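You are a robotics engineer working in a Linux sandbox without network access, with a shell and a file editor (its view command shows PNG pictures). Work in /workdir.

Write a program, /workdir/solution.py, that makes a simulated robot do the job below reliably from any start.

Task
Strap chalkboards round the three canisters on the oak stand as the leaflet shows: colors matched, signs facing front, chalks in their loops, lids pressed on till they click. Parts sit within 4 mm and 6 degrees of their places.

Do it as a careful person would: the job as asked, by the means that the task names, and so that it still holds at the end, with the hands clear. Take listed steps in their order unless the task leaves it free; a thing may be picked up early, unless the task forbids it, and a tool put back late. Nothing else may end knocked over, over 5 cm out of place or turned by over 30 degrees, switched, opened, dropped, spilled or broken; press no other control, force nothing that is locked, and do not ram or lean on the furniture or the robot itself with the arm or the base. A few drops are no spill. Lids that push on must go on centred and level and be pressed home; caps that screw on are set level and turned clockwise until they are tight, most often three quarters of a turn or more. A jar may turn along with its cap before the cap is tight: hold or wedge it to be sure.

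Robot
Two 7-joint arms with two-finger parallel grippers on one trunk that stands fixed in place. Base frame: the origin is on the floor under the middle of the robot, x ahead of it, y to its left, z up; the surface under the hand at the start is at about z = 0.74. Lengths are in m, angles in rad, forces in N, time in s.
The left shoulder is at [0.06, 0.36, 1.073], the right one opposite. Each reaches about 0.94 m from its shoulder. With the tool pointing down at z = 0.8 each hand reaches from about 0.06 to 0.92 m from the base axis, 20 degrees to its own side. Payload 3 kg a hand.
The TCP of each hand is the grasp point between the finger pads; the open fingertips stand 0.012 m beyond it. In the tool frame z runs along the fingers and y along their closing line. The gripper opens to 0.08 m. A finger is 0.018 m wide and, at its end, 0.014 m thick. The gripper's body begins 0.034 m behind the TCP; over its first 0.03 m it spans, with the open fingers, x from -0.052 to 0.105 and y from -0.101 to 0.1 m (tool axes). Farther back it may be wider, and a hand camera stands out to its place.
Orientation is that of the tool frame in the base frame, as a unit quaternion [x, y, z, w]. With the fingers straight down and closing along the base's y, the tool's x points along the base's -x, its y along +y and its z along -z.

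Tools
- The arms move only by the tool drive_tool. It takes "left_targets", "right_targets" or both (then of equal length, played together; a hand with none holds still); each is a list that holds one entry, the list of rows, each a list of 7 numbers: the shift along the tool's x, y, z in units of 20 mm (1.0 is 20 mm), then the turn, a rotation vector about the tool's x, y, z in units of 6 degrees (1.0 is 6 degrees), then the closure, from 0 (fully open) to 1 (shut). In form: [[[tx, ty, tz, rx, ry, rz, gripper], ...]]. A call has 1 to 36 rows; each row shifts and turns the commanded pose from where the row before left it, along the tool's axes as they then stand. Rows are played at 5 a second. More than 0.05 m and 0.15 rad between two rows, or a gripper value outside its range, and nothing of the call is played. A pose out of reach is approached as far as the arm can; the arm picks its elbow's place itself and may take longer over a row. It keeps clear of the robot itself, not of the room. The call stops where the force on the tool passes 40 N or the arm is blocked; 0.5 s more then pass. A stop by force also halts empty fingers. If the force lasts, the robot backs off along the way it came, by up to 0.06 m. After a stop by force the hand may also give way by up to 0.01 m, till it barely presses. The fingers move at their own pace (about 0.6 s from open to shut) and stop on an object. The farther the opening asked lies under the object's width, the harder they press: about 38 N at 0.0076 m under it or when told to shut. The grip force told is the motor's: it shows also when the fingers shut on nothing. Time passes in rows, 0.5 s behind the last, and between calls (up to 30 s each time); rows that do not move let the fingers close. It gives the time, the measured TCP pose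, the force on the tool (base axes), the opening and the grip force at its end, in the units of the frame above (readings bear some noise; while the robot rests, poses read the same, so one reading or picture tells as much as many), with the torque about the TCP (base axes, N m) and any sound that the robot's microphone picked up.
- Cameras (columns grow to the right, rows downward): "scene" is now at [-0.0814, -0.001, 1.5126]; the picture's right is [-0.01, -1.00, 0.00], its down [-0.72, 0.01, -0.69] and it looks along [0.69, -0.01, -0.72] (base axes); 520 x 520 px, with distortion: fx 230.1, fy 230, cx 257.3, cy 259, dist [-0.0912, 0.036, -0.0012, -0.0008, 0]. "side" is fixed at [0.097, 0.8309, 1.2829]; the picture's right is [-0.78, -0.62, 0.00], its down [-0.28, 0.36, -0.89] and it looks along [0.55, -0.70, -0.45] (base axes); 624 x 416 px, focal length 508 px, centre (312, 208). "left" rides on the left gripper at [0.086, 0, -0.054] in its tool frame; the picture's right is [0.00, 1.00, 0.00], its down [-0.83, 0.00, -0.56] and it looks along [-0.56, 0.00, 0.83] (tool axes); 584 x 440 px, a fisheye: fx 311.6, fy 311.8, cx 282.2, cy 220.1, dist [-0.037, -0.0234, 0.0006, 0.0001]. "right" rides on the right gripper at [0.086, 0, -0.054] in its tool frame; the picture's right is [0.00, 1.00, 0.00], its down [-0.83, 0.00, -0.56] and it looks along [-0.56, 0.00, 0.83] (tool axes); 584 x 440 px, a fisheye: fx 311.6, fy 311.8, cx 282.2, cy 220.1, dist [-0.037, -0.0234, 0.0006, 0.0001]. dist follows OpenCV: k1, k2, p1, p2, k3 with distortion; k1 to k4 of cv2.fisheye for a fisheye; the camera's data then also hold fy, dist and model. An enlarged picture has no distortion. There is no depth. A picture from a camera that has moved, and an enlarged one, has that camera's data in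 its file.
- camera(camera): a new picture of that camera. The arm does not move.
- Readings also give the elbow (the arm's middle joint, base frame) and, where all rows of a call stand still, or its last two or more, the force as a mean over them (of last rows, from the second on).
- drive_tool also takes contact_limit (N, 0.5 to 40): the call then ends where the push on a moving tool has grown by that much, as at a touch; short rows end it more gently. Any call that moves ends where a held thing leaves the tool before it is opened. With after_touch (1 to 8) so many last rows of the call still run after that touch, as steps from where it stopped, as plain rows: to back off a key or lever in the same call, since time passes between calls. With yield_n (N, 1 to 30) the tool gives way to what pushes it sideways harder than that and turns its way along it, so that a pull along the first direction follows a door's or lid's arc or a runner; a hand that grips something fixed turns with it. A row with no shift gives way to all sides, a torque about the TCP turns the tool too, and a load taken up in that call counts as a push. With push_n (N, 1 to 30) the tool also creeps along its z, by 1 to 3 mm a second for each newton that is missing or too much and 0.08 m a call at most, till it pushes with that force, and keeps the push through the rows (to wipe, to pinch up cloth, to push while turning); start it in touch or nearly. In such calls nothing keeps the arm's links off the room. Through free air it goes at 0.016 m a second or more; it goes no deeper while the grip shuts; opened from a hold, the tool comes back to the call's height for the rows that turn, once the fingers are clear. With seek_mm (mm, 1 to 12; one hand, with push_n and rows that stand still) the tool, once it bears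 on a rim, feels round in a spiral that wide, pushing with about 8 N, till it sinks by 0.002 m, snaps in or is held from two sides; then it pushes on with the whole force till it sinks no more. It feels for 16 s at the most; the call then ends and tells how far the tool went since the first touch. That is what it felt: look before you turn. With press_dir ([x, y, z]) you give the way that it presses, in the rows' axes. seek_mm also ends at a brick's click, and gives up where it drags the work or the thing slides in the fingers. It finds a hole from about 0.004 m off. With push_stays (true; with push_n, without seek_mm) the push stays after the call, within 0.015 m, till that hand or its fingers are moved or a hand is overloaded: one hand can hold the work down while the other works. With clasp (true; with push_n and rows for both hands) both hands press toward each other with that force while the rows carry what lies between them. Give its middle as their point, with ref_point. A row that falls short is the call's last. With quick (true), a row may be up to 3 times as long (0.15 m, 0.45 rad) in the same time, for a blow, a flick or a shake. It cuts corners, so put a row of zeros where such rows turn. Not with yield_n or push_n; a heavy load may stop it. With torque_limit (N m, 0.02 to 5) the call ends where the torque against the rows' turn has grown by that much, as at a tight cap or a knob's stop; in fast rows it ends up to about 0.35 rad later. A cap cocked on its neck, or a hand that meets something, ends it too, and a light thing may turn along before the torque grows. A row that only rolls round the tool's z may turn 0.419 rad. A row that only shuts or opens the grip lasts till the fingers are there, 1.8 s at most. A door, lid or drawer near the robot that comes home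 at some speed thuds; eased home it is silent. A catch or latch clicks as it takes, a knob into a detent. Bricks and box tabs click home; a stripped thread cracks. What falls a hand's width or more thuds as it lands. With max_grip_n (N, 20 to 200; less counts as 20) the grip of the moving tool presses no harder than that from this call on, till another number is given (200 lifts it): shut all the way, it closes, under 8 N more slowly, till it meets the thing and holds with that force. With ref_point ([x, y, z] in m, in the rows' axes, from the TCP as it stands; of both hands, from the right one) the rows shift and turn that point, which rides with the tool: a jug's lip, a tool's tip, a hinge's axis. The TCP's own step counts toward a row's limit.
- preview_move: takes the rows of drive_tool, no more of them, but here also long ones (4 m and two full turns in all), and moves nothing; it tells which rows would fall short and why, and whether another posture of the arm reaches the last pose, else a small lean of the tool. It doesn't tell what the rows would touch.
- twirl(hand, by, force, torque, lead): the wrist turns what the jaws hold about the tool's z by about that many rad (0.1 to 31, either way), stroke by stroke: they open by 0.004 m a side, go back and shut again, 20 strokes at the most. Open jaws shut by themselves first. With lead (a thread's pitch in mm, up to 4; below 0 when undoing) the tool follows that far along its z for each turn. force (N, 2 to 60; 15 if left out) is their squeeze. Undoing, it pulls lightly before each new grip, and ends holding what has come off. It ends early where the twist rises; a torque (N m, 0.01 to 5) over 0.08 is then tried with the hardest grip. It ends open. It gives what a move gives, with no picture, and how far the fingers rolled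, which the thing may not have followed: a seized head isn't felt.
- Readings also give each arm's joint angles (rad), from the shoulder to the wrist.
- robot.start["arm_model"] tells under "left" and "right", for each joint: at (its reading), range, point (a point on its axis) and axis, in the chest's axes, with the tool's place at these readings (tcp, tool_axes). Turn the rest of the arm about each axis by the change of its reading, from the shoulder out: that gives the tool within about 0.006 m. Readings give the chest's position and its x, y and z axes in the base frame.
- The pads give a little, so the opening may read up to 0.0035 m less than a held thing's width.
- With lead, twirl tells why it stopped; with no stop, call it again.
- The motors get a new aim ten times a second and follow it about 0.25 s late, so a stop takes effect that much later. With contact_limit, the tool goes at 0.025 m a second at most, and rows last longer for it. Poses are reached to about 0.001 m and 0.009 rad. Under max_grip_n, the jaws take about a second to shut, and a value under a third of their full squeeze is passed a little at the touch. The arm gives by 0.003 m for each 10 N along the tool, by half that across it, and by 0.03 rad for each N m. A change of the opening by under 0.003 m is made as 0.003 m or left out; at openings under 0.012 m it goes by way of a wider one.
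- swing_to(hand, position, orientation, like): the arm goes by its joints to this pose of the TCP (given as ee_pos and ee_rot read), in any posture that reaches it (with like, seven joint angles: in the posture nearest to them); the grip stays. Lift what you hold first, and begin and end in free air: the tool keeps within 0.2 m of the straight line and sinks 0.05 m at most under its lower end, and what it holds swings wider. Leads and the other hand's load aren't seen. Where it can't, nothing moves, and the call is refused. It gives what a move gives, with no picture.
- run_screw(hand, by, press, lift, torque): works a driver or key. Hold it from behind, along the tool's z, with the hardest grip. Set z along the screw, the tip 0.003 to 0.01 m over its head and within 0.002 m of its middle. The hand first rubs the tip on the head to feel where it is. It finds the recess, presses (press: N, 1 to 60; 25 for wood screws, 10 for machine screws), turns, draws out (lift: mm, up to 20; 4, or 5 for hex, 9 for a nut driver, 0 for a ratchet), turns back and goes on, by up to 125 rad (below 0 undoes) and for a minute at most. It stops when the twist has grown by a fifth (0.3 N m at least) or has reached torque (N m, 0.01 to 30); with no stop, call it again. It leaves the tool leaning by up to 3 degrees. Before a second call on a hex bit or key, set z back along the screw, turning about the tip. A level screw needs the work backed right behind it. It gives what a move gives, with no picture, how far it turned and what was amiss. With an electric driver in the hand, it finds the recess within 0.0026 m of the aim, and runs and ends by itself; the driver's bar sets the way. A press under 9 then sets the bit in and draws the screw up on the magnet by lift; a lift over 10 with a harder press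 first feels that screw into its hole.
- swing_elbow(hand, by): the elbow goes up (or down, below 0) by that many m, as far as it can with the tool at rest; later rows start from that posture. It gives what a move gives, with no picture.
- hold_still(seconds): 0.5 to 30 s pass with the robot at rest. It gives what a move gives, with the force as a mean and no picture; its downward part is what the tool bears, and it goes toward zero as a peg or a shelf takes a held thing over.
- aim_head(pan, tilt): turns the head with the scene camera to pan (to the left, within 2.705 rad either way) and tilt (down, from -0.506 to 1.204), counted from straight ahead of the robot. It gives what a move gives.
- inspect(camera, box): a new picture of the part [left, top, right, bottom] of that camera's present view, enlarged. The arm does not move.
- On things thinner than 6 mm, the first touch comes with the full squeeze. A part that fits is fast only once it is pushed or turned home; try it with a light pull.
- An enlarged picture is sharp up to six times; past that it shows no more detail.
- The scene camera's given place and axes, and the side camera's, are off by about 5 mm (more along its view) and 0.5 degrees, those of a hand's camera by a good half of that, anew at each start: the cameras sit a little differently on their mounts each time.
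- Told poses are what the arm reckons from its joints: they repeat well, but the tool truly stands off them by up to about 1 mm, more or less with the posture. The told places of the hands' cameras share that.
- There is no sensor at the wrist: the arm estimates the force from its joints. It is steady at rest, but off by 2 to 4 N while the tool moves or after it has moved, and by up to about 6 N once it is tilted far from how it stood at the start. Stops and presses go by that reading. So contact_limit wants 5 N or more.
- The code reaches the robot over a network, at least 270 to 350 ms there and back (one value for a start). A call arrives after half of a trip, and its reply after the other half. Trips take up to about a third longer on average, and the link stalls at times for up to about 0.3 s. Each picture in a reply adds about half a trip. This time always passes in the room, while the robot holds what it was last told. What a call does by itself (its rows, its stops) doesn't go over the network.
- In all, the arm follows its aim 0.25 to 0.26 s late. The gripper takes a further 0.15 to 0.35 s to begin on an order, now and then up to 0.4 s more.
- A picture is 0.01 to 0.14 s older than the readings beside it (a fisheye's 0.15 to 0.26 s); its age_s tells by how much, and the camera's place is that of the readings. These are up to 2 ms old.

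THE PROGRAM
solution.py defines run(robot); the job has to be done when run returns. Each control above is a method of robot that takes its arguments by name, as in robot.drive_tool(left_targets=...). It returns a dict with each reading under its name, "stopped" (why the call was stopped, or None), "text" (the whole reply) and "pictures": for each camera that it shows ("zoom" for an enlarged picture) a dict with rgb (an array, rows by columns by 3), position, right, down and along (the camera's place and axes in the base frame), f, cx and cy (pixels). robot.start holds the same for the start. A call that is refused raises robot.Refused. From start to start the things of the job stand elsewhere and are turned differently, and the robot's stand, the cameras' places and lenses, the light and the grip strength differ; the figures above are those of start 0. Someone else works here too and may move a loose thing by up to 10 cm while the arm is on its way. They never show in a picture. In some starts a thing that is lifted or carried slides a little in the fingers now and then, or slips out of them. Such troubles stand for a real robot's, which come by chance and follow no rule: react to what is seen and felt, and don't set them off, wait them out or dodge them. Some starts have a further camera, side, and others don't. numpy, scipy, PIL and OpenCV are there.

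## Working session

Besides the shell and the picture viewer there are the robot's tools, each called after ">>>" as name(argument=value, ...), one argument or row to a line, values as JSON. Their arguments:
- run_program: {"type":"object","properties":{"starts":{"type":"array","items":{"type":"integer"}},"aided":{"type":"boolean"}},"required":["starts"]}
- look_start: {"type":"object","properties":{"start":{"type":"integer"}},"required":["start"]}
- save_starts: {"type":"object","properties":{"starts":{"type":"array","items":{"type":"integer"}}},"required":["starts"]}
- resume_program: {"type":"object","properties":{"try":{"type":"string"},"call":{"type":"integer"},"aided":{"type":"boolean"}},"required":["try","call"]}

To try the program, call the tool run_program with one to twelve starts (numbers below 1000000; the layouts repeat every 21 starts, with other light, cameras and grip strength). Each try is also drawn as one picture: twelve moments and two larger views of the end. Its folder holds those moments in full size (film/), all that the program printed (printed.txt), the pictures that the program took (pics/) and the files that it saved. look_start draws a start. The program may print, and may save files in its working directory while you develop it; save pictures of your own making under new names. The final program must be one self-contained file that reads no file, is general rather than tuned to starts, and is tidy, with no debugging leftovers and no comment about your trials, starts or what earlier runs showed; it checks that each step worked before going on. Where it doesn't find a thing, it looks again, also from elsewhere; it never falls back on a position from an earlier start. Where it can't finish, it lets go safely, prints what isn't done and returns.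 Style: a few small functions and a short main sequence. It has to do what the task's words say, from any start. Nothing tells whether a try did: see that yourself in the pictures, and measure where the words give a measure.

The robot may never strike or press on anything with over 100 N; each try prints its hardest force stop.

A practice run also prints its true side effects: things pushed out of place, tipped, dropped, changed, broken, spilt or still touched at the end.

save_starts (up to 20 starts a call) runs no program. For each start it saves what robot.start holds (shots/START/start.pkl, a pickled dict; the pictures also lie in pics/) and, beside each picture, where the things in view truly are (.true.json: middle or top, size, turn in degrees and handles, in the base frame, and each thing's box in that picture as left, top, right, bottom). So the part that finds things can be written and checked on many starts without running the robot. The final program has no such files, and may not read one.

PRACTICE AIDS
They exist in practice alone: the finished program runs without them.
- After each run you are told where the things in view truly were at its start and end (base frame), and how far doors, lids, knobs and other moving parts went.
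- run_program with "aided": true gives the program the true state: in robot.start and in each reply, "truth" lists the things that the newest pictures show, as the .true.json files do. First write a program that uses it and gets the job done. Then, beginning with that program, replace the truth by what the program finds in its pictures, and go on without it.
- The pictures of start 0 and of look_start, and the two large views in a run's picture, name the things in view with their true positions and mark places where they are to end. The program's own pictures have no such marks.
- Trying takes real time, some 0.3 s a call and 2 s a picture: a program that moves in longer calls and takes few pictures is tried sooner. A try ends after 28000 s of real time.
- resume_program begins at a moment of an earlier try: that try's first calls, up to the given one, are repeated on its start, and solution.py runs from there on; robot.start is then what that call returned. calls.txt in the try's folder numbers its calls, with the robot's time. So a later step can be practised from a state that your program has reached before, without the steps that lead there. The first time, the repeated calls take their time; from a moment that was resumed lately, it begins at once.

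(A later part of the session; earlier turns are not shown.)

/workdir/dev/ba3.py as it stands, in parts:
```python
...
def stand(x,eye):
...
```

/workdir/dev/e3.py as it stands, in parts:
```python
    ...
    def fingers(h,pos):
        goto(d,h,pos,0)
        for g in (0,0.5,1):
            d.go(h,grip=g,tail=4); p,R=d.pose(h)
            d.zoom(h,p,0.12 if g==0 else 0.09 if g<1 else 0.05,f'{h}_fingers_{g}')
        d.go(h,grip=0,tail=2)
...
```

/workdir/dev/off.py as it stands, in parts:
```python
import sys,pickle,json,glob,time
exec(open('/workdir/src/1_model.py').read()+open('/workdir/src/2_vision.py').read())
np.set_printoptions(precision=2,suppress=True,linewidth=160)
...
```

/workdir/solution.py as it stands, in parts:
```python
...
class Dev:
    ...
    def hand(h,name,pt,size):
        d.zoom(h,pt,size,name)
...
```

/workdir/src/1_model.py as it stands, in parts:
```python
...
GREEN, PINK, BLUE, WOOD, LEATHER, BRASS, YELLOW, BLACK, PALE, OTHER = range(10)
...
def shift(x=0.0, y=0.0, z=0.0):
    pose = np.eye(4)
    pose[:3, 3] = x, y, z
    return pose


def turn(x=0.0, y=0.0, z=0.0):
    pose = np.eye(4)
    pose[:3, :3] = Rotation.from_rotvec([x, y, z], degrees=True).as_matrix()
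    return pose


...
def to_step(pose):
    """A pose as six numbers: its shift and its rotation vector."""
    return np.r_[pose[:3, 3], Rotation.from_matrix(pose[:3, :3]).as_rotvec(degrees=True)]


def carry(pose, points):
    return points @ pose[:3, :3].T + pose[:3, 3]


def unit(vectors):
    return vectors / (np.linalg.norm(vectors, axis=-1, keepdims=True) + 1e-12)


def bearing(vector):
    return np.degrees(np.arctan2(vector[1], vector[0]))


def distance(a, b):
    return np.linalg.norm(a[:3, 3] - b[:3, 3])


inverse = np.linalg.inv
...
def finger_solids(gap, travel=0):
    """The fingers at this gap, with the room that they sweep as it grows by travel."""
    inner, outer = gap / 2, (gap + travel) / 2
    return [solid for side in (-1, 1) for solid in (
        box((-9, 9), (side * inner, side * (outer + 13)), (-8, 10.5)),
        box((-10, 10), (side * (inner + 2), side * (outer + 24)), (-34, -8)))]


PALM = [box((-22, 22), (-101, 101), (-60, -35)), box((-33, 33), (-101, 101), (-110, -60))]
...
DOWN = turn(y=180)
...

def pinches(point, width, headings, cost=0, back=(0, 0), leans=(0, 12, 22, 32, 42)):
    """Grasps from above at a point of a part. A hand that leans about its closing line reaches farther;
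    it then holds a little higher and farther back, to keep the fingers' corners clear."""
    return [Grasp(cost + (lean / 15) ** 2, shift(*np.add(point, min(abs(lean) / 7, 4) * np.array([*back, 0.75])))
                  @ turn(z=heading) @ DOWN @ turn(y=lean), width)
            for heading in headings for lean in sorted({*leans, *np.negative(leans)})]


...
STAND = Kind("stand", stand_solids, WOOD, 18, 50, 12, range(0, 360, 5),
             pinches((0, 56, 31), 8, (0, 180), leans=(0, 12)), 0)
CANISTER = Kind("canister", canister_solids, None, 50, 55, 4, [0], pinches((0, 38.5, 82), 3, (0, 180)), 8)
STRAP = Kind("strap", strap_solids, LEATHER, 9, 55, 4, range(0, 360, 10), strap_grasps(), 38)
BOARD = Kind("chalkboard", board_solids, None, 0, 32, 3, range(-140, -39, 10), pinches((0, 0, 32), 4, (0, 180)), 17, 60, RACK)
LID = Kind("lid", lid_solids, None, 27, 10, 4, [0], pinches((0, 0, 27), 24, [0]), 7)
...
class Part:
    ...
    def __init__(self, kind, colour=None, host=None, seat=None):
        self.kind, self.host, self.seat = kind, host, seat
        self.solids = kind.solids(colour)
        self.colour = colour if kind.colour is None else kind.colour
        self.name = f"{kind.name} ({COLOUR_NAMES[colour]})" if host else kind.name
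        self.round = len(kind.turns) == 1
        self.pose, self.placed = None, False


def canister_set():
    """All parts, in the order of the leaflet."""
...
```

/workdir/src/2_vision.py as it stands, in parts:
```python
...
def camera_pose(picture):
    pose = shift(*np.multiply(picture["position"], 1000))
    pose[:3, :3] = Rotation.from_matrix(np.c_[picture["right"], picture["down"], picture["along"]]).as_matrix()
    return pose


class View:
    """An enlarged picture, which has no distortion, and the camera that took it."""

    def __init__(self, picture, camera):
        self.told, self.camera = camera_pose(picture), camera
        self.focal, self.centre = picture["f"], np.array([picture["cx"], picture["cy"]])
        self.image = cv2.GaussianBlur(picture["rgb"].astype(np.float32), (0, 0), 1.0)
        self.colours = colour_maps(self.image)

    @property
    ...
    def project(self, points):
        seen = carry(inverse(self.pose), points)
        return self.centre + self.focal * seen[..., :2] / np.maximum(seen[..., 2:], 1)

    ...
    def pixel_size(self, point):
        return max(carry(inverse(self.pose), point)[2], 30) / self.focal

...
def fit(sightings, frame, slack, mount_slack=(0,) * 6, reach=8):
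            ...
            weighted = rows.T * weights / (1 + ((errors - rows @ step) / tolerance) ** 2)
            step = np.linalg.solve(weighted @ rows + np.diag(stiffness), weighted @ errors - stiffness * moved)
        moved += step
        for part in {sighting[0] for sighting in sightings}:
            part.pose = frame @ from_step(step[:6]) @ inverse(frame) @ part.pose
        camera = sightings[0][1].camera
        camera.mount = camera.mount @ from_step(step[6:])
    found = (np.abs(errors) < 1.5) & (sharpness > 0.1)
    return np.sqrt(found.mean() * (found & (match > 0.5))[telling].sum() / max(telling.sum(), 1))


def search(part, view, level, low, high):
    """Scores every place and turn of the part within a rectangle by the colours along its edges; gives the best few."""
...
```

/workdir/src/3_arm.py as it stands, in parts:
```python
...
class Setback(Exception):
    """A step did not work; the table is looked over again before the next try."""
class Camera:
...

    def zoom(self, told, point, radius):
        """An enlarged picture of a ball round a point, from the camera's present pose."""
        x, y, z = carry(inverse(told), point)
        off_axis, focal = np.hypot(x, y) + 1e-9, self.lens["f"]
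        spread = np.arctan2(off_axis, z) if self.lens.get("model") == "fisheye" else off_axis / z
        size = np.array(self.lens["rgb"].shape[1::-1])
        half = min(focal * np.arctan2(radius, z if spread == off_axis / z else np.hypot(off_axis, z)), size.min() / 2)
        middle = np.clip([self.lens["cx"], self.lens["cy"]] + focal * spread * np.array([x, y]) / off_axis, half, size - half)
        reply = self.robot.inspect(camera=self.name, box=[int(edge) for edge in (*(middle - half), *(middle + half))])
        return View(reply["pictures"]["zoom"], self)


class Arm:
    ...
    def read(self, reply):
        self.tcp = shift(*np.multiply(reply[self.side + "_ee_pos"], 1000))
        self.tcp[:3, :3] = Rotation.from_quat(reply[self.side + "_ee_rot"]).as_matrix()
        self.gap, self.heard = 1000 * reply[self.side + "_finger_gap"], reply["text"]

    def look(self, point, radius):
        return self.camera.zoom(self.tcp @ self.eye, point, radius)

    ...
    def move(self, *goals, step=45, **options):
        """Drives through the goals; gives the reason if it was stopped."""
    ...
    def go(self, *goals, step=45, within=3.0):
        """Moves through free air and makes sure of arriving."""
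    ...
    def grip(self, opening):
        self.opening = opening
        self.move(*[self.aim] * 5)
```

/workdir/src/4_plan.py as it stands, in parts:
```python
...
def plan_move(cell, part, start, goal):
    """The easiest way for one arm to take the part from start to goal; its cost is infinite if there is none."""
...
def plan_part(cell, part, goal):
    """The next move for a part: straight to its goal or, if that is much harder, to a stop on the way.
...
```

```bash
cd /workdir; sed -i 's/leans=(0, 12, 22, 32, 42)/leans=(0, 10, 18, 26, 34, 42)/' src/1_model.py
python3 - <<'E'
m=open('src/1_model.py').read()
m=m.replace("        self.pose, self.placed = None, False\n","        self.pose, self.taken_from, self.placed = None, None, False\n        corners = np.array([corner for solid in self.solids for corner in solid[:2]])\n        self.middle = (corners.min(0) + corners.max(0)) / 2\n")
open('src/1_model.py','w').write(m)
v=open('src/2_vision.py').read()
v=v.replace("np.sqrt(found.mean() * (found","np.sqrt(found.sum() / max(len(found), 30) * (found")
open('src/2_vision.py','w').write(v)
E
cat > src/5_find.py <<'E'


# ---------------------------------------------------------------- knowing where things are

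CONFIRMED = 0.5
RESTING = (6, 6, 0.7, 0.4, 0.4, 6)


class Cell:
    """The robot and what it knows of the table."""

    def __init__(self, robot):
        self.arms = [Arm(robot, "left"), Arm(robot, "right")]
        robot.aim_head(pan=0.0, tilt=0.75)
        self.head, self.views, self.level = Camera(robot, "scene"), [], 740.0
        self.parts = canister_set()
        self.stand = self.parts[0]

    def scene(self, skip=None):
        """The solids on the table, with the rack and the chalk holder but without the part to skip."""
        things = [(p.solids, p.pose) for p in self.parts if p is not skip]
        things += [(p.kind.support, p.pose if p.taken_from is None else p.taken_from) for p in self.parts]
        return [(solids, pose) for solids, pose in things if solids and pose is not None]

    def twins(self, part):
        """The parts just like this one that are not yet in place, itself included."""
        return [p for p in self.parts if p.kind is part.kind and p.colour == part.colour and not p.placed]

    def bare(self, points):
        """Whether the head camera saw the bare table top at all these points."""
        return np.max([view.read(view.colours, PALE, view.project(points)) for view in self.views], 0).min() > 0.5

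    def travel(self, arm, goal):
        """Up, over everything and down; the way across stays in front of the leaflet."""
        ends = [shift(z=max(self.level + 235 - pose[2, 3], 0)) @ pose for pose in (arm.aim, goal)]
        if distance(*ends) > 60 and self.stand.pose is not None:
            ends[1:1] = [shift(x=min(self.stand.pose[0, 3] - 60 - pose[0, 3], 0)) @ pose for pose in ends]
        arm.go(*ends, goal)

    def park(self):
        for arm in self.arms:
            if distance(arm.tcp, arm.home) > 10:
                self.travel(arm, arm.home)


def sightings(cell, part, views):
    return [(part, view, cell.scene(part) + view.foreground) for view in views]


def refine(cell, part, views, slack=RESTING, frame=None):
    """Corrects a part's pose if the pictures confirm it near there; gives the confirmed share of its edges, else 0."""
    before = part.pose
    reach = int(np.clip(5 / views[0].pixel_size(before[:3, 3]), 6, 16))
    share = fit(sightings(cell, part, views), before if frame is None else frame, slack, reach=reach)
    if share < CONFIRMED:
        part.pose = before
    return share * (share >= CONFIRMED)


def find(cell, part, views, low=(300, -900), high=(1100, 750)):
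    """Searches the pictures for a part; its pose becomes None if it isn't there."""
    taken = [p.pose for p in cell.parts if p is not part and p.kind is part.kind and p.pose is not None]
    guesses = [guess for view in views for guess in search(part, view, cell.level + part.kind.height, low, high)]
    guesses = [guess for guess in guesses if all(distance(guess[1], pose) > 28 for pose in taken)]
    best, best_pose = 0, None
    for score, part.pose in sorted(guesses, key=lambda guess: -guess[0])[:6]:
        share = refine(cell, part, views)
        if share and share + score / 2 > best:
            best, best_pose = share + score / 2, part.pose
    part.pose = best_pose
    return best > 0


def photograph_table(cell):
    cell.park()
    told = camera_pose(cell.head.lens)
    cell.views = [cell.head.zoom(told, np.array([700, y, cell.level]), 340) for y in (380, -70, -520)]


def survey(cell):
    """Looks the table over with the head camera: checks each loose part, and searches for those that are gone."""
    photograph_table(cell)
    loose, stand_was = [p for p in cell.parts if p is cell.stand or not p.placed], cell.stand.pose
    for part in loose:
        if part.pose is not None and not refine(cell, part, cell.views):
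            part.pose = None
    for part in loose:
        if part.pose is None:
            find(cell, part, cell.views)
    if stand_was is not None:
        if cell.stand.pose is None or np.abs(to_step(inverse(stand_was) @ cell.stand.pose)).max() < 2:
            cell.stand.pose = stand_was
        for part in cell.parts[1:]:
            if part.placed:
                part.pose = cell.stand.pose @ inverse(stand_was) @ part.pose


def look_from(cell, arm, point, rotation, away, radius):
    """Points the hand's camera at a point from a distance and takes a picture."""
    pose = rotation.copy()
    pose[:3, 3] = point - carry(pose @ arm.eye, np.array([0, 0, away])) + pose[:3, 3]
    if distance(arm.tcp, pose) > 250:
        cell.travel(arm, pose)
    else:
        arm.go(pose)
    return arm.look(point, radius)


def sweep(cell, part):
    """Searches for a part with the hands' cameras, which see behind what hides it from the head."""
    for arm in cell.arms:
        for x, y in product((560, 780), (40, 360)):
            point = np.array([x, y * arm.sign, cell.level])
            view = look_from(cell, arm, point, turn(z=bearing(point - arm.shoulder)) @ DOWN, 360, 400)
            if find(cell, part, [view]):
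                return
        cell.park()
    raise Setback(f"the {part.name} was not found")


def calibrate_hand(cell, arm):
    """Finds how the hand's camera sits on its mount by looking at one part from several sides; gives that part."""
    marks = [p for p in cell.parts if p.kind in (CANISTER, STRAP) and p.pose is not None]
    if not marks:
        raise Setback("there is nothing to calibrate on")
    mark = min(marks, key=lambda p: np.linalg.norm(p.pose[:3, 3] - arm.shoulder - [480, 0, 0]))
    arm.opening, views = 80, []
    for yaw, roll, lean, away in ((-80, 0, 24, 210), (-30, 0, -14, 230), (0, 22, 8, 220), (30, -22, 8, 220), (90, 0, 24, 170)):
        point = carry(mark.pose, mark.middle)
        facing = turn(z=bearing(point - arm.shoulder) - arm.sign * (yaw + 20))
        views.append(look_from(cell, arm, point, facing @ DOWN @ turn(roll, lean), away, 85))
        if len(views) == 1 and not find(cell, mark, views, point[:2] - 40, point[:2] + 40):
            raise Setback(f"the {mark.name} was not where it had been seen")
    for reach in (24, 6):
        share = fit(sightings(cell, mark, views), mark.pose, (20, 20, 20, 0.3, 0.3, 10), (3, 3, 4, 0.4, 0.4, 0.4), reach)
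    if share < 0.6:
        raise Setback(f"the {arm.side} camera's pictures do not agree")
    return mark


def calibrate(cell):
    """Sets the three cameras and the table's height right against the arms' own readings."""
    for camera in (cell.head, *(arm.camera for arm in cell.arms)):
        camera.mount = np.eye(4)
    survey(cell)
    marks = []
    for arm in cell.arms:
        marks.append(calibrate_hand(cell, arm))
        cell.park()
    cell.level = np.mean([mark.pose[2, 3] for mark in marks])
    for part in cell.parts:
        if part not in marks:
            part.pose = None
    seen = [sighting for mark in marks for sighting in sightings(cell, mark, cell.views)]
    for reach in (18, 6):
        share = fit(seen, np.eye(4), (0,) * 6, (5, 5, 8, 0.5, 0.5, 0.5), reach)
    if share < CONFIRMED:
        raise Setback("the head camera does not agree with the hands' cameras")
E
cat > src/6_job.py <<'E'


# ---------------------------------------------------------------- moving parts

def holding(arm, grasp):
    return grasp.width - min(4, grasp.width - 1.2) < arm.gap < grasp.width + 3


def look_at(arm, part):
    return arm.look(carry(part.pose, part.middle), 200 if part.kind is STAND else 75)


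def pick(cell, part, plan):
    """Measures the part from close by, takes it and lifts it; gives its pose in the hand."""
    arm, grasp, views = plan.arm, plan.grasp, []
    part.pose, arm.opening = plan.start, grasp.width + JAW_ROOM
    if part.kind is BOARD:
        views.append(look_from(cell, arm, part.pose[:3, 3], part.pose @ turn(z=90) @ DOWN @ turn(y=-10), 170, 60))
        arm.go(shift(z=60) @ part.pose @ grasp.pose)
    else:
        cell.travel(arm, shift(z=60) @ part.pose @ grasp.pose)
    views.append(look_at(arm, part))
    leaning = (4, 4, 0.7, 1.5, 1.5, 6) if part.kind.support else RESTING
    if not refine(cell, part, views, leaning):
        raise Setback(f"the {part.name} is not where it was seen")
    tcp = part.pose @ grasp.pose
    arm.go(shift(z=26) @ tcp, within=0.7)
    if arm.move(tcp, step=5, contact_limit=8):
        raise Setback(f"the fingers met something above the {part.name}")
    hold = inverse(arm.tcp) @ part.pose
    arm.grip(0)
    if not holding(arm, grasp):
        raise Setback(f"the fingers did not get the {part.name}")
    if part.taken_from is None:
        part.taken_from = part.pose
    arm.go(shift(z=45) @ tcp, step=12)
    return hold


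def measure_in_hand(cell, arm, part, hold, view):
    """The part's pose in the hand, which may have changed if it slid in the fingers."""
    results = []
    for bonus, slack in ((0.06, (0.6, 0.4, 0.6, 1, 1.2, 0.6)), (0, (3, 0.4, 3, 1, 6, 0.6))):
        part.pose = arm.tcp @ hold
        share = refine(cell, part, [view], slack, arm.tcp)
        results.append((share and share + bonus, part.pose))
    share, part.pose = max(results, key=lambda result: result[0])
    if not share:
        raise Setback(f"the {part.name} does not show in the hand as it should")
    return inverse(arm.tcp) @ part.pose


def lower(arm, tcp, entry):
    """Slides the held part down into its place; tells whether it got all the way."""
    arm.go(shift(z=entry + 4) @ tcp, within=0.4)
    arm.move(shift(z=-1.5) @ tcp, step=2, contact_limit=6)
    return arm.tcp[2, 3] < tcp[2, 3] + 2


def press(arm, tcp):
    """Presses a lid down until it clicks."""
    for _ in range(14):
        arm.move(shift(z=-1) @ arm.aim)
        if "click" in arm.heard:
            return True
    return False


def place(cell, part, plan, host, hold):
    """Measures the held part and its host in one picture, and sets the one on the other."""
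    arm, entry = plan.arm, part.kind.entry if host else 0
    seat = inverse(host.pose) @ plan.goal if host else plan.goal
    for attempt in range(4):
        hover = shift(z=entry + 22) @ (host.pose @ seat if host else seat) @ inverse(hold)
        if part.kind is LID:
            hover = shift(*-25 * unit(hover[:2, 0]), 6) @ hover
        if attempt:
            arm.go(shift(z=hover[2, 3] - arm.aim[2, 3]) @ arm.aim, hover, step=12)
        else:
            cell.travel(arm, hover)
        if not holding(arm, plan.grasp):
            raise Setback(f"the {part.name} slipped out of the fingers")
        view = arm.look(carry(arm.tcp @ hold, part.middle) - [0, 0, 20], 200 if STAND in (part.kind, host and host.kind) else 85)
        hold = measure_in_hand(cell, arm, part, hold, view)
        if host and not refine(cell, host, [view], (4, 4, 1, 0.6, 0.6, 3)):
            raise Setback(f"the {host.name} is not where it was seen")
        tcp = (host.pose @ seat if host else seat) @ inverse(hold)
        seated = lower(arm, tcp, entry)
        if part.kind is LID and host:
            seated = press(arm, tcp)
        if seated:
            part.pose = arm.tcp @ hold
            return
    raise Setback(f"the {part.name} would not go in")


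def let_go(arm, grasp):
    arm.grip(grasp.width + JAW_ROOM)
    arm.go(shift(z=55) @ arm.aim, step=15)


def misfit(part):
    """How far a part is from its place, as the greater of mm and degrees."""
    error = inverse(part.host.pose @ part.seat) @ part.pose
    tilt = np.degrees(np.arccos(np.clip(error[2, 2], -1, 1)))
    return max(np.linalg.norm(carry(error, part.middle) - part.middle), 0.7 * tilt,
               0 if part.round else 0.7 * abs(bearing(error[:2, 0])))


def move_part(cell, part, plan, host):
    hold = None
    try:
        hold = pick(cell, part, plan)
        place(cell, part, plan, host, hold)
    except Setback:
        if hold is not None and holding(plan.arm, plan.grasp):
            tcp = plan.start @ inverse(hold)
            cell.travel(plan.arm, shift(z=45) @ tcp)
            lower(plan.arm, tcp, 22)
            part.pose = plan.start
        raise
    finally:
        let_go(plan.arm, plan.grasp)
    if not refine(cell, part, [look_at(plan.arm, part)], (2, 2, 1.5, 2, 2, 3)):
        raise Setback(f"the {part.name} is not where it was set down")
    if host is part.host:
        if part.round:
            part.pose = part.pose @ turn(z=-bearing((inverse(host.pose) @ part.pose)[:2, 0]))
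        part.placed = host is None or misfit(part) < 3


def try_to_install(cell, part):
    """Looks the table over and makes the next move that brings the part to its place."""
    survey(cell)
    if all(twin.pose is None for twin in cell.twins(part)):
        sweep(cell, part)
    if part is cell.stand:
        part.placed = part.pose[0, 1] > 0
        goal = part.pose @ turn(z=180)
    else:
        goal = part.host.pose @ part.seat
    if part.placed:
        return
    twins = [twin for twin in cell.twins(part) if twin.pose is not None]
    other = min(twins, key=lambda twin: plan_move(cell, twin, twin.pose, goal).cost) if len(twins) > 1 else twins[0]
    part.pose, part.taken_from, other.pose, other.taken_from = other.pose, other.taken_from, part.pose, part.taken_from
    plan, host = plan_part(cell, part, goal)
    if plan.arm is None:
        raise Setback(f"no hand can take the {part.name} to its place")
    move_part(cell, part, plan, host)


def persist(action, done, tries):
    for _ in range(tries):
        try:
            action()
            if done():
                return True
        except Setback as setback:
            print("Setback:", setback)
    return False


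def run(robot):
    cell = Cell(robot)
    if persist(lambda: calibrate(cell), lambda: True, 4):
        for part in cell.parts:
            if part.host is None or part.host.placed:
                persist(lambda: try_to_install(cell, part), lambda: part.placed, 6)
    cell.park()
    left = [part.name for part in cell.parts if not part.placed]
    print("Not done: " + ", ".join(left) if left else "The set is complete.")
E
python3 - <<'E'
v=open('/workdir/src/2_vision.py').read()
v=v.replace('''    def __init__(self, picture, camera):
        self.told, self.camera = camera_pose(picture), camera
''','''    def __init__(self, picture, camera, foreground=()):
        self.told, self.camera, self.foreground = camera_pose(picture), camera, list(foreground)
''').replace('and the camera that took it."""','the camera that took it and the solids in front of it."""')
open('/workdir/src/2_vision.py','w').write(v)
a=open('/workdir/src/3_arm.py').read()
a=a.replace("def zoom(self, told, point, radius):","def zoom(self, told, point, radius, foreground=()):").replace('["zoom"], self)','["zoom"], self, foreground)')
a=a.replace("point, radius)\n\n    def twist","point, radius, [(PALM + finger_solids(self.gap), self.tcp)])\n\n    def twist")
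a=a.replace('''        spread = np.arctan2(off_axis, z) if self.lens.get("model") == "fisheye" else off_axis / z
        size = np.array(self.lens["rgb"].shape[1::-1])
        half = min(focal * np.arctan2(radius, z if spread == off_axis / z else np.hypot(off_axis, z)), size.min() / 2)
''','''        fisheye, size = self.lens.get("model") == "fisheye", np.array(self.lens["rgb"].shape[1::-1])
        spread, depth = (np.arctan2(off_axis, z), np.hypot(off_axis, z)) if fisheye else (off_axis / z, z)
        half = min(focal * np.arctan2(radius, depth), size.min() / 2)
''')
open('/workdir/src/3_arm.py','w').write(a)
E
cat > dev/debug.py <<'E'


# ======== development only: logging
import time as _time, pickle as _pickle, traceback as _tb, os as _os, builtins as _bi
np.set_printoptions(precision=2, suppress=True, linewidth=200)
_LOG = open("log.txt", "w"); _S = {"t": 0, "n": 0, "k": 0, "truth": {}, "cpu": 0}
def _say(*a):
    _bi.print(f"[{_S['n']:3d} {_S['t']:6.1f}]", *a, file=_LOG); _LOG.flush()
def print(*a):
    _say("PRINT", *a); _bi.print(f"[{_S['n']} {_S['t']:.0f}]", *a)
class _Robot:
    def __init__(s, r): s._r = r; s.start = r.start; s.Refused = r.Refused
    def __getattr__(s, name):
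        def call(**kw):
            r = getattr(s._r, name)(**kw); _S["n"] += 1; _S["t"] = r.get("t", _S["t"])
            if r.get("truth"): _S["truth"] = r["truth"]
            if name == "drive_tool":
                h = "left" if "left_targets" in kw else "right"
                extra = [l for l in r["text"].split("\n") if l and not l.startswith(("left", "right", "chest", "head", "t:"))]
                _say("   drive", h[0], len(kw[h + "_targets"][0]), np.array(r[h + "_ee_pos"]) * 1e3, "F", np.array(r[h + "_contact_force"]), "gap %.1f" % (r[h + "_finger_gap"] * 1e3),
                     {k: v for k, v in kw.items() if "targets" not in k} or "", "STOP " + str(r["stopped"]) if r["stopped"] else "", extra or "")
            return r
        return call
_vinit = View.__init__
def _view_init(s, picture, camera, foreground=()):
    _vinit(s, picture, camera, foreground); s.rgb = picture["rgb"]; s.n = _S["n"]
    s.raw = {k: v for k, v in picture.items()}
    _os.makedirs("v", exist_ok=True); cv2.imwrite(f"v/{s.n}.png", s.rgb[..., ::-1])
View.__init__ = _view_init
_fit = fit
def fit(sg, frame, slack, mount_slack=(0,) * 6, reach=8):
    p0 = sg[0][0].pose; m0 = sg[0][1].camera.mount
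    share = _fit(sg, frame, slack, mount_slack, reach)
    p, v = sg[0][:2]; head = v.camera.name == "scene"; _S["k"] += 1
    rec = dict(k=_S["k"], kind=p.kind.name, colour=p.colour, name=p.name, before=p0, after=p.pose, frame=frame, slack=slack, reach=reach, share=share, mount=m0, cam=v.camera.name,
               views=[(x[1].n, {k: a for k, a in x[1].raw.items() if k != "rgb"}, [([tuple(s) for s in so], po) for so, po in x[2]]) for x in sg])
    if not head or share < 0.6 and _S.get("tracking"):
        with open("fits.pkl", "ab") as f: _pickle.dump(rec, f)
        _say(f" fit#{_S['k']}", p.name, v.camera.name, [x[1].n for x in sg], "share %.2f" % share, "moved", to_step(inverse(frame) @ p.pose @ inverse(p0) @ frame), "at", to_step(p.pose))
    if any(mount_slack): _say(" mount", v.camera.name, to_step(v.camera.mount), "share %.2f" % share)
    return share
def _wrap(name, after=None):
    f = globals()[name]
    def g(*a, **kw):
        t = _time.process_time(); r = f(*a, **kw)
        _say(name.upper(), *[x.name for x in a if isinstance(x, Part)], *(after(r, *a) if after else ()), "cpu %.1f" % (_time.process_time() - t)); return r
    globals()[name] = g
_wrap("survey", lambda r, c: [" ".join("%s:%s" % (p.name[:2] + p.name[-6:-1].split("(")[-1][:1], "None" if p.pose is None else "%.0f,%.0f,%.0f" % tuple(to_step(p.pose)[[0, 1, 5]])) for p in c.parts if not p.placed or p is c.stand)])
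_wrap("find", lambda r, c, p, *a: [r, None if p.pose is None else to_step(p.pose)])
_wrap("plan_part", lambda r, c, p, g: ["cost %.1f" % r[0].cost, r[0].arm and r[0].arm.side, r[0].grasp and (r[0].grasp.width, round(np.degrees(np.arcsin(r[0].grasp.pose[2, 0])))), "on", r[1] and r[1].name, "goal", to_step(r[0].goal)])
_wrap("lower", lambda r, arm, tcp, e: [r, "off", to_step(shift(*arm.tcp[:3, 3]) @ inverse(shift(*tcp[:3, 3])))[:3]])
_wrap("misfit", lambda r, p: ["%.2f" % r, to_step(inverse(p.host.pose @ p.seat) @ p.pose)])
_run = run
def run(robot):
    try: _run(_Robot(robot))
    except Exception: print(_tb.format_exc())
    _say("END cpu", _time.process_time())
E
cat > dev/build.sh <<'E'
#!/bin/sh
# build.sh            -> final program;  build.sh debug [extra.py] -> with logging
cd /workdir; cat src/[1-9]_*.py > solution.py
[ "$1" = debug ] && cat dev/debug.py $2 >> solution.py
python3 -m pyflakes solution.py 2>/dev/null; python3 -c "import solution" && wc -l solution.py
E
chmod +x dev/build.sh; dev/build.sh debug
```

```text
1040 solution.py
```

```bash
cd /workdir && ls && wc -l src/*.py && cat dev/build.sh
```

```text
dev
log.txt
pics
runs
shots
solution.py
src
start0
summ.py
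  257 src/1_model.py
  179 src/2_vision.py
  103 src/3_arm.py
  114 src/4_plan.py
  158 src/5_find.py
  172 src/6_job.py
  983 total
#!/bin/sh
# build.sh            -> final program;  build.sh debug [extra.py] -> with logging
cd /workdir; cat src/[1-9]_*.py > solution.py
[ "$1" = debug ] && cat dev/debug.py $2 >> solution.py
python3 -m pyflakes solution.py 2>/dev/null; python3 -c "import solution" && wc -l solution.py
```

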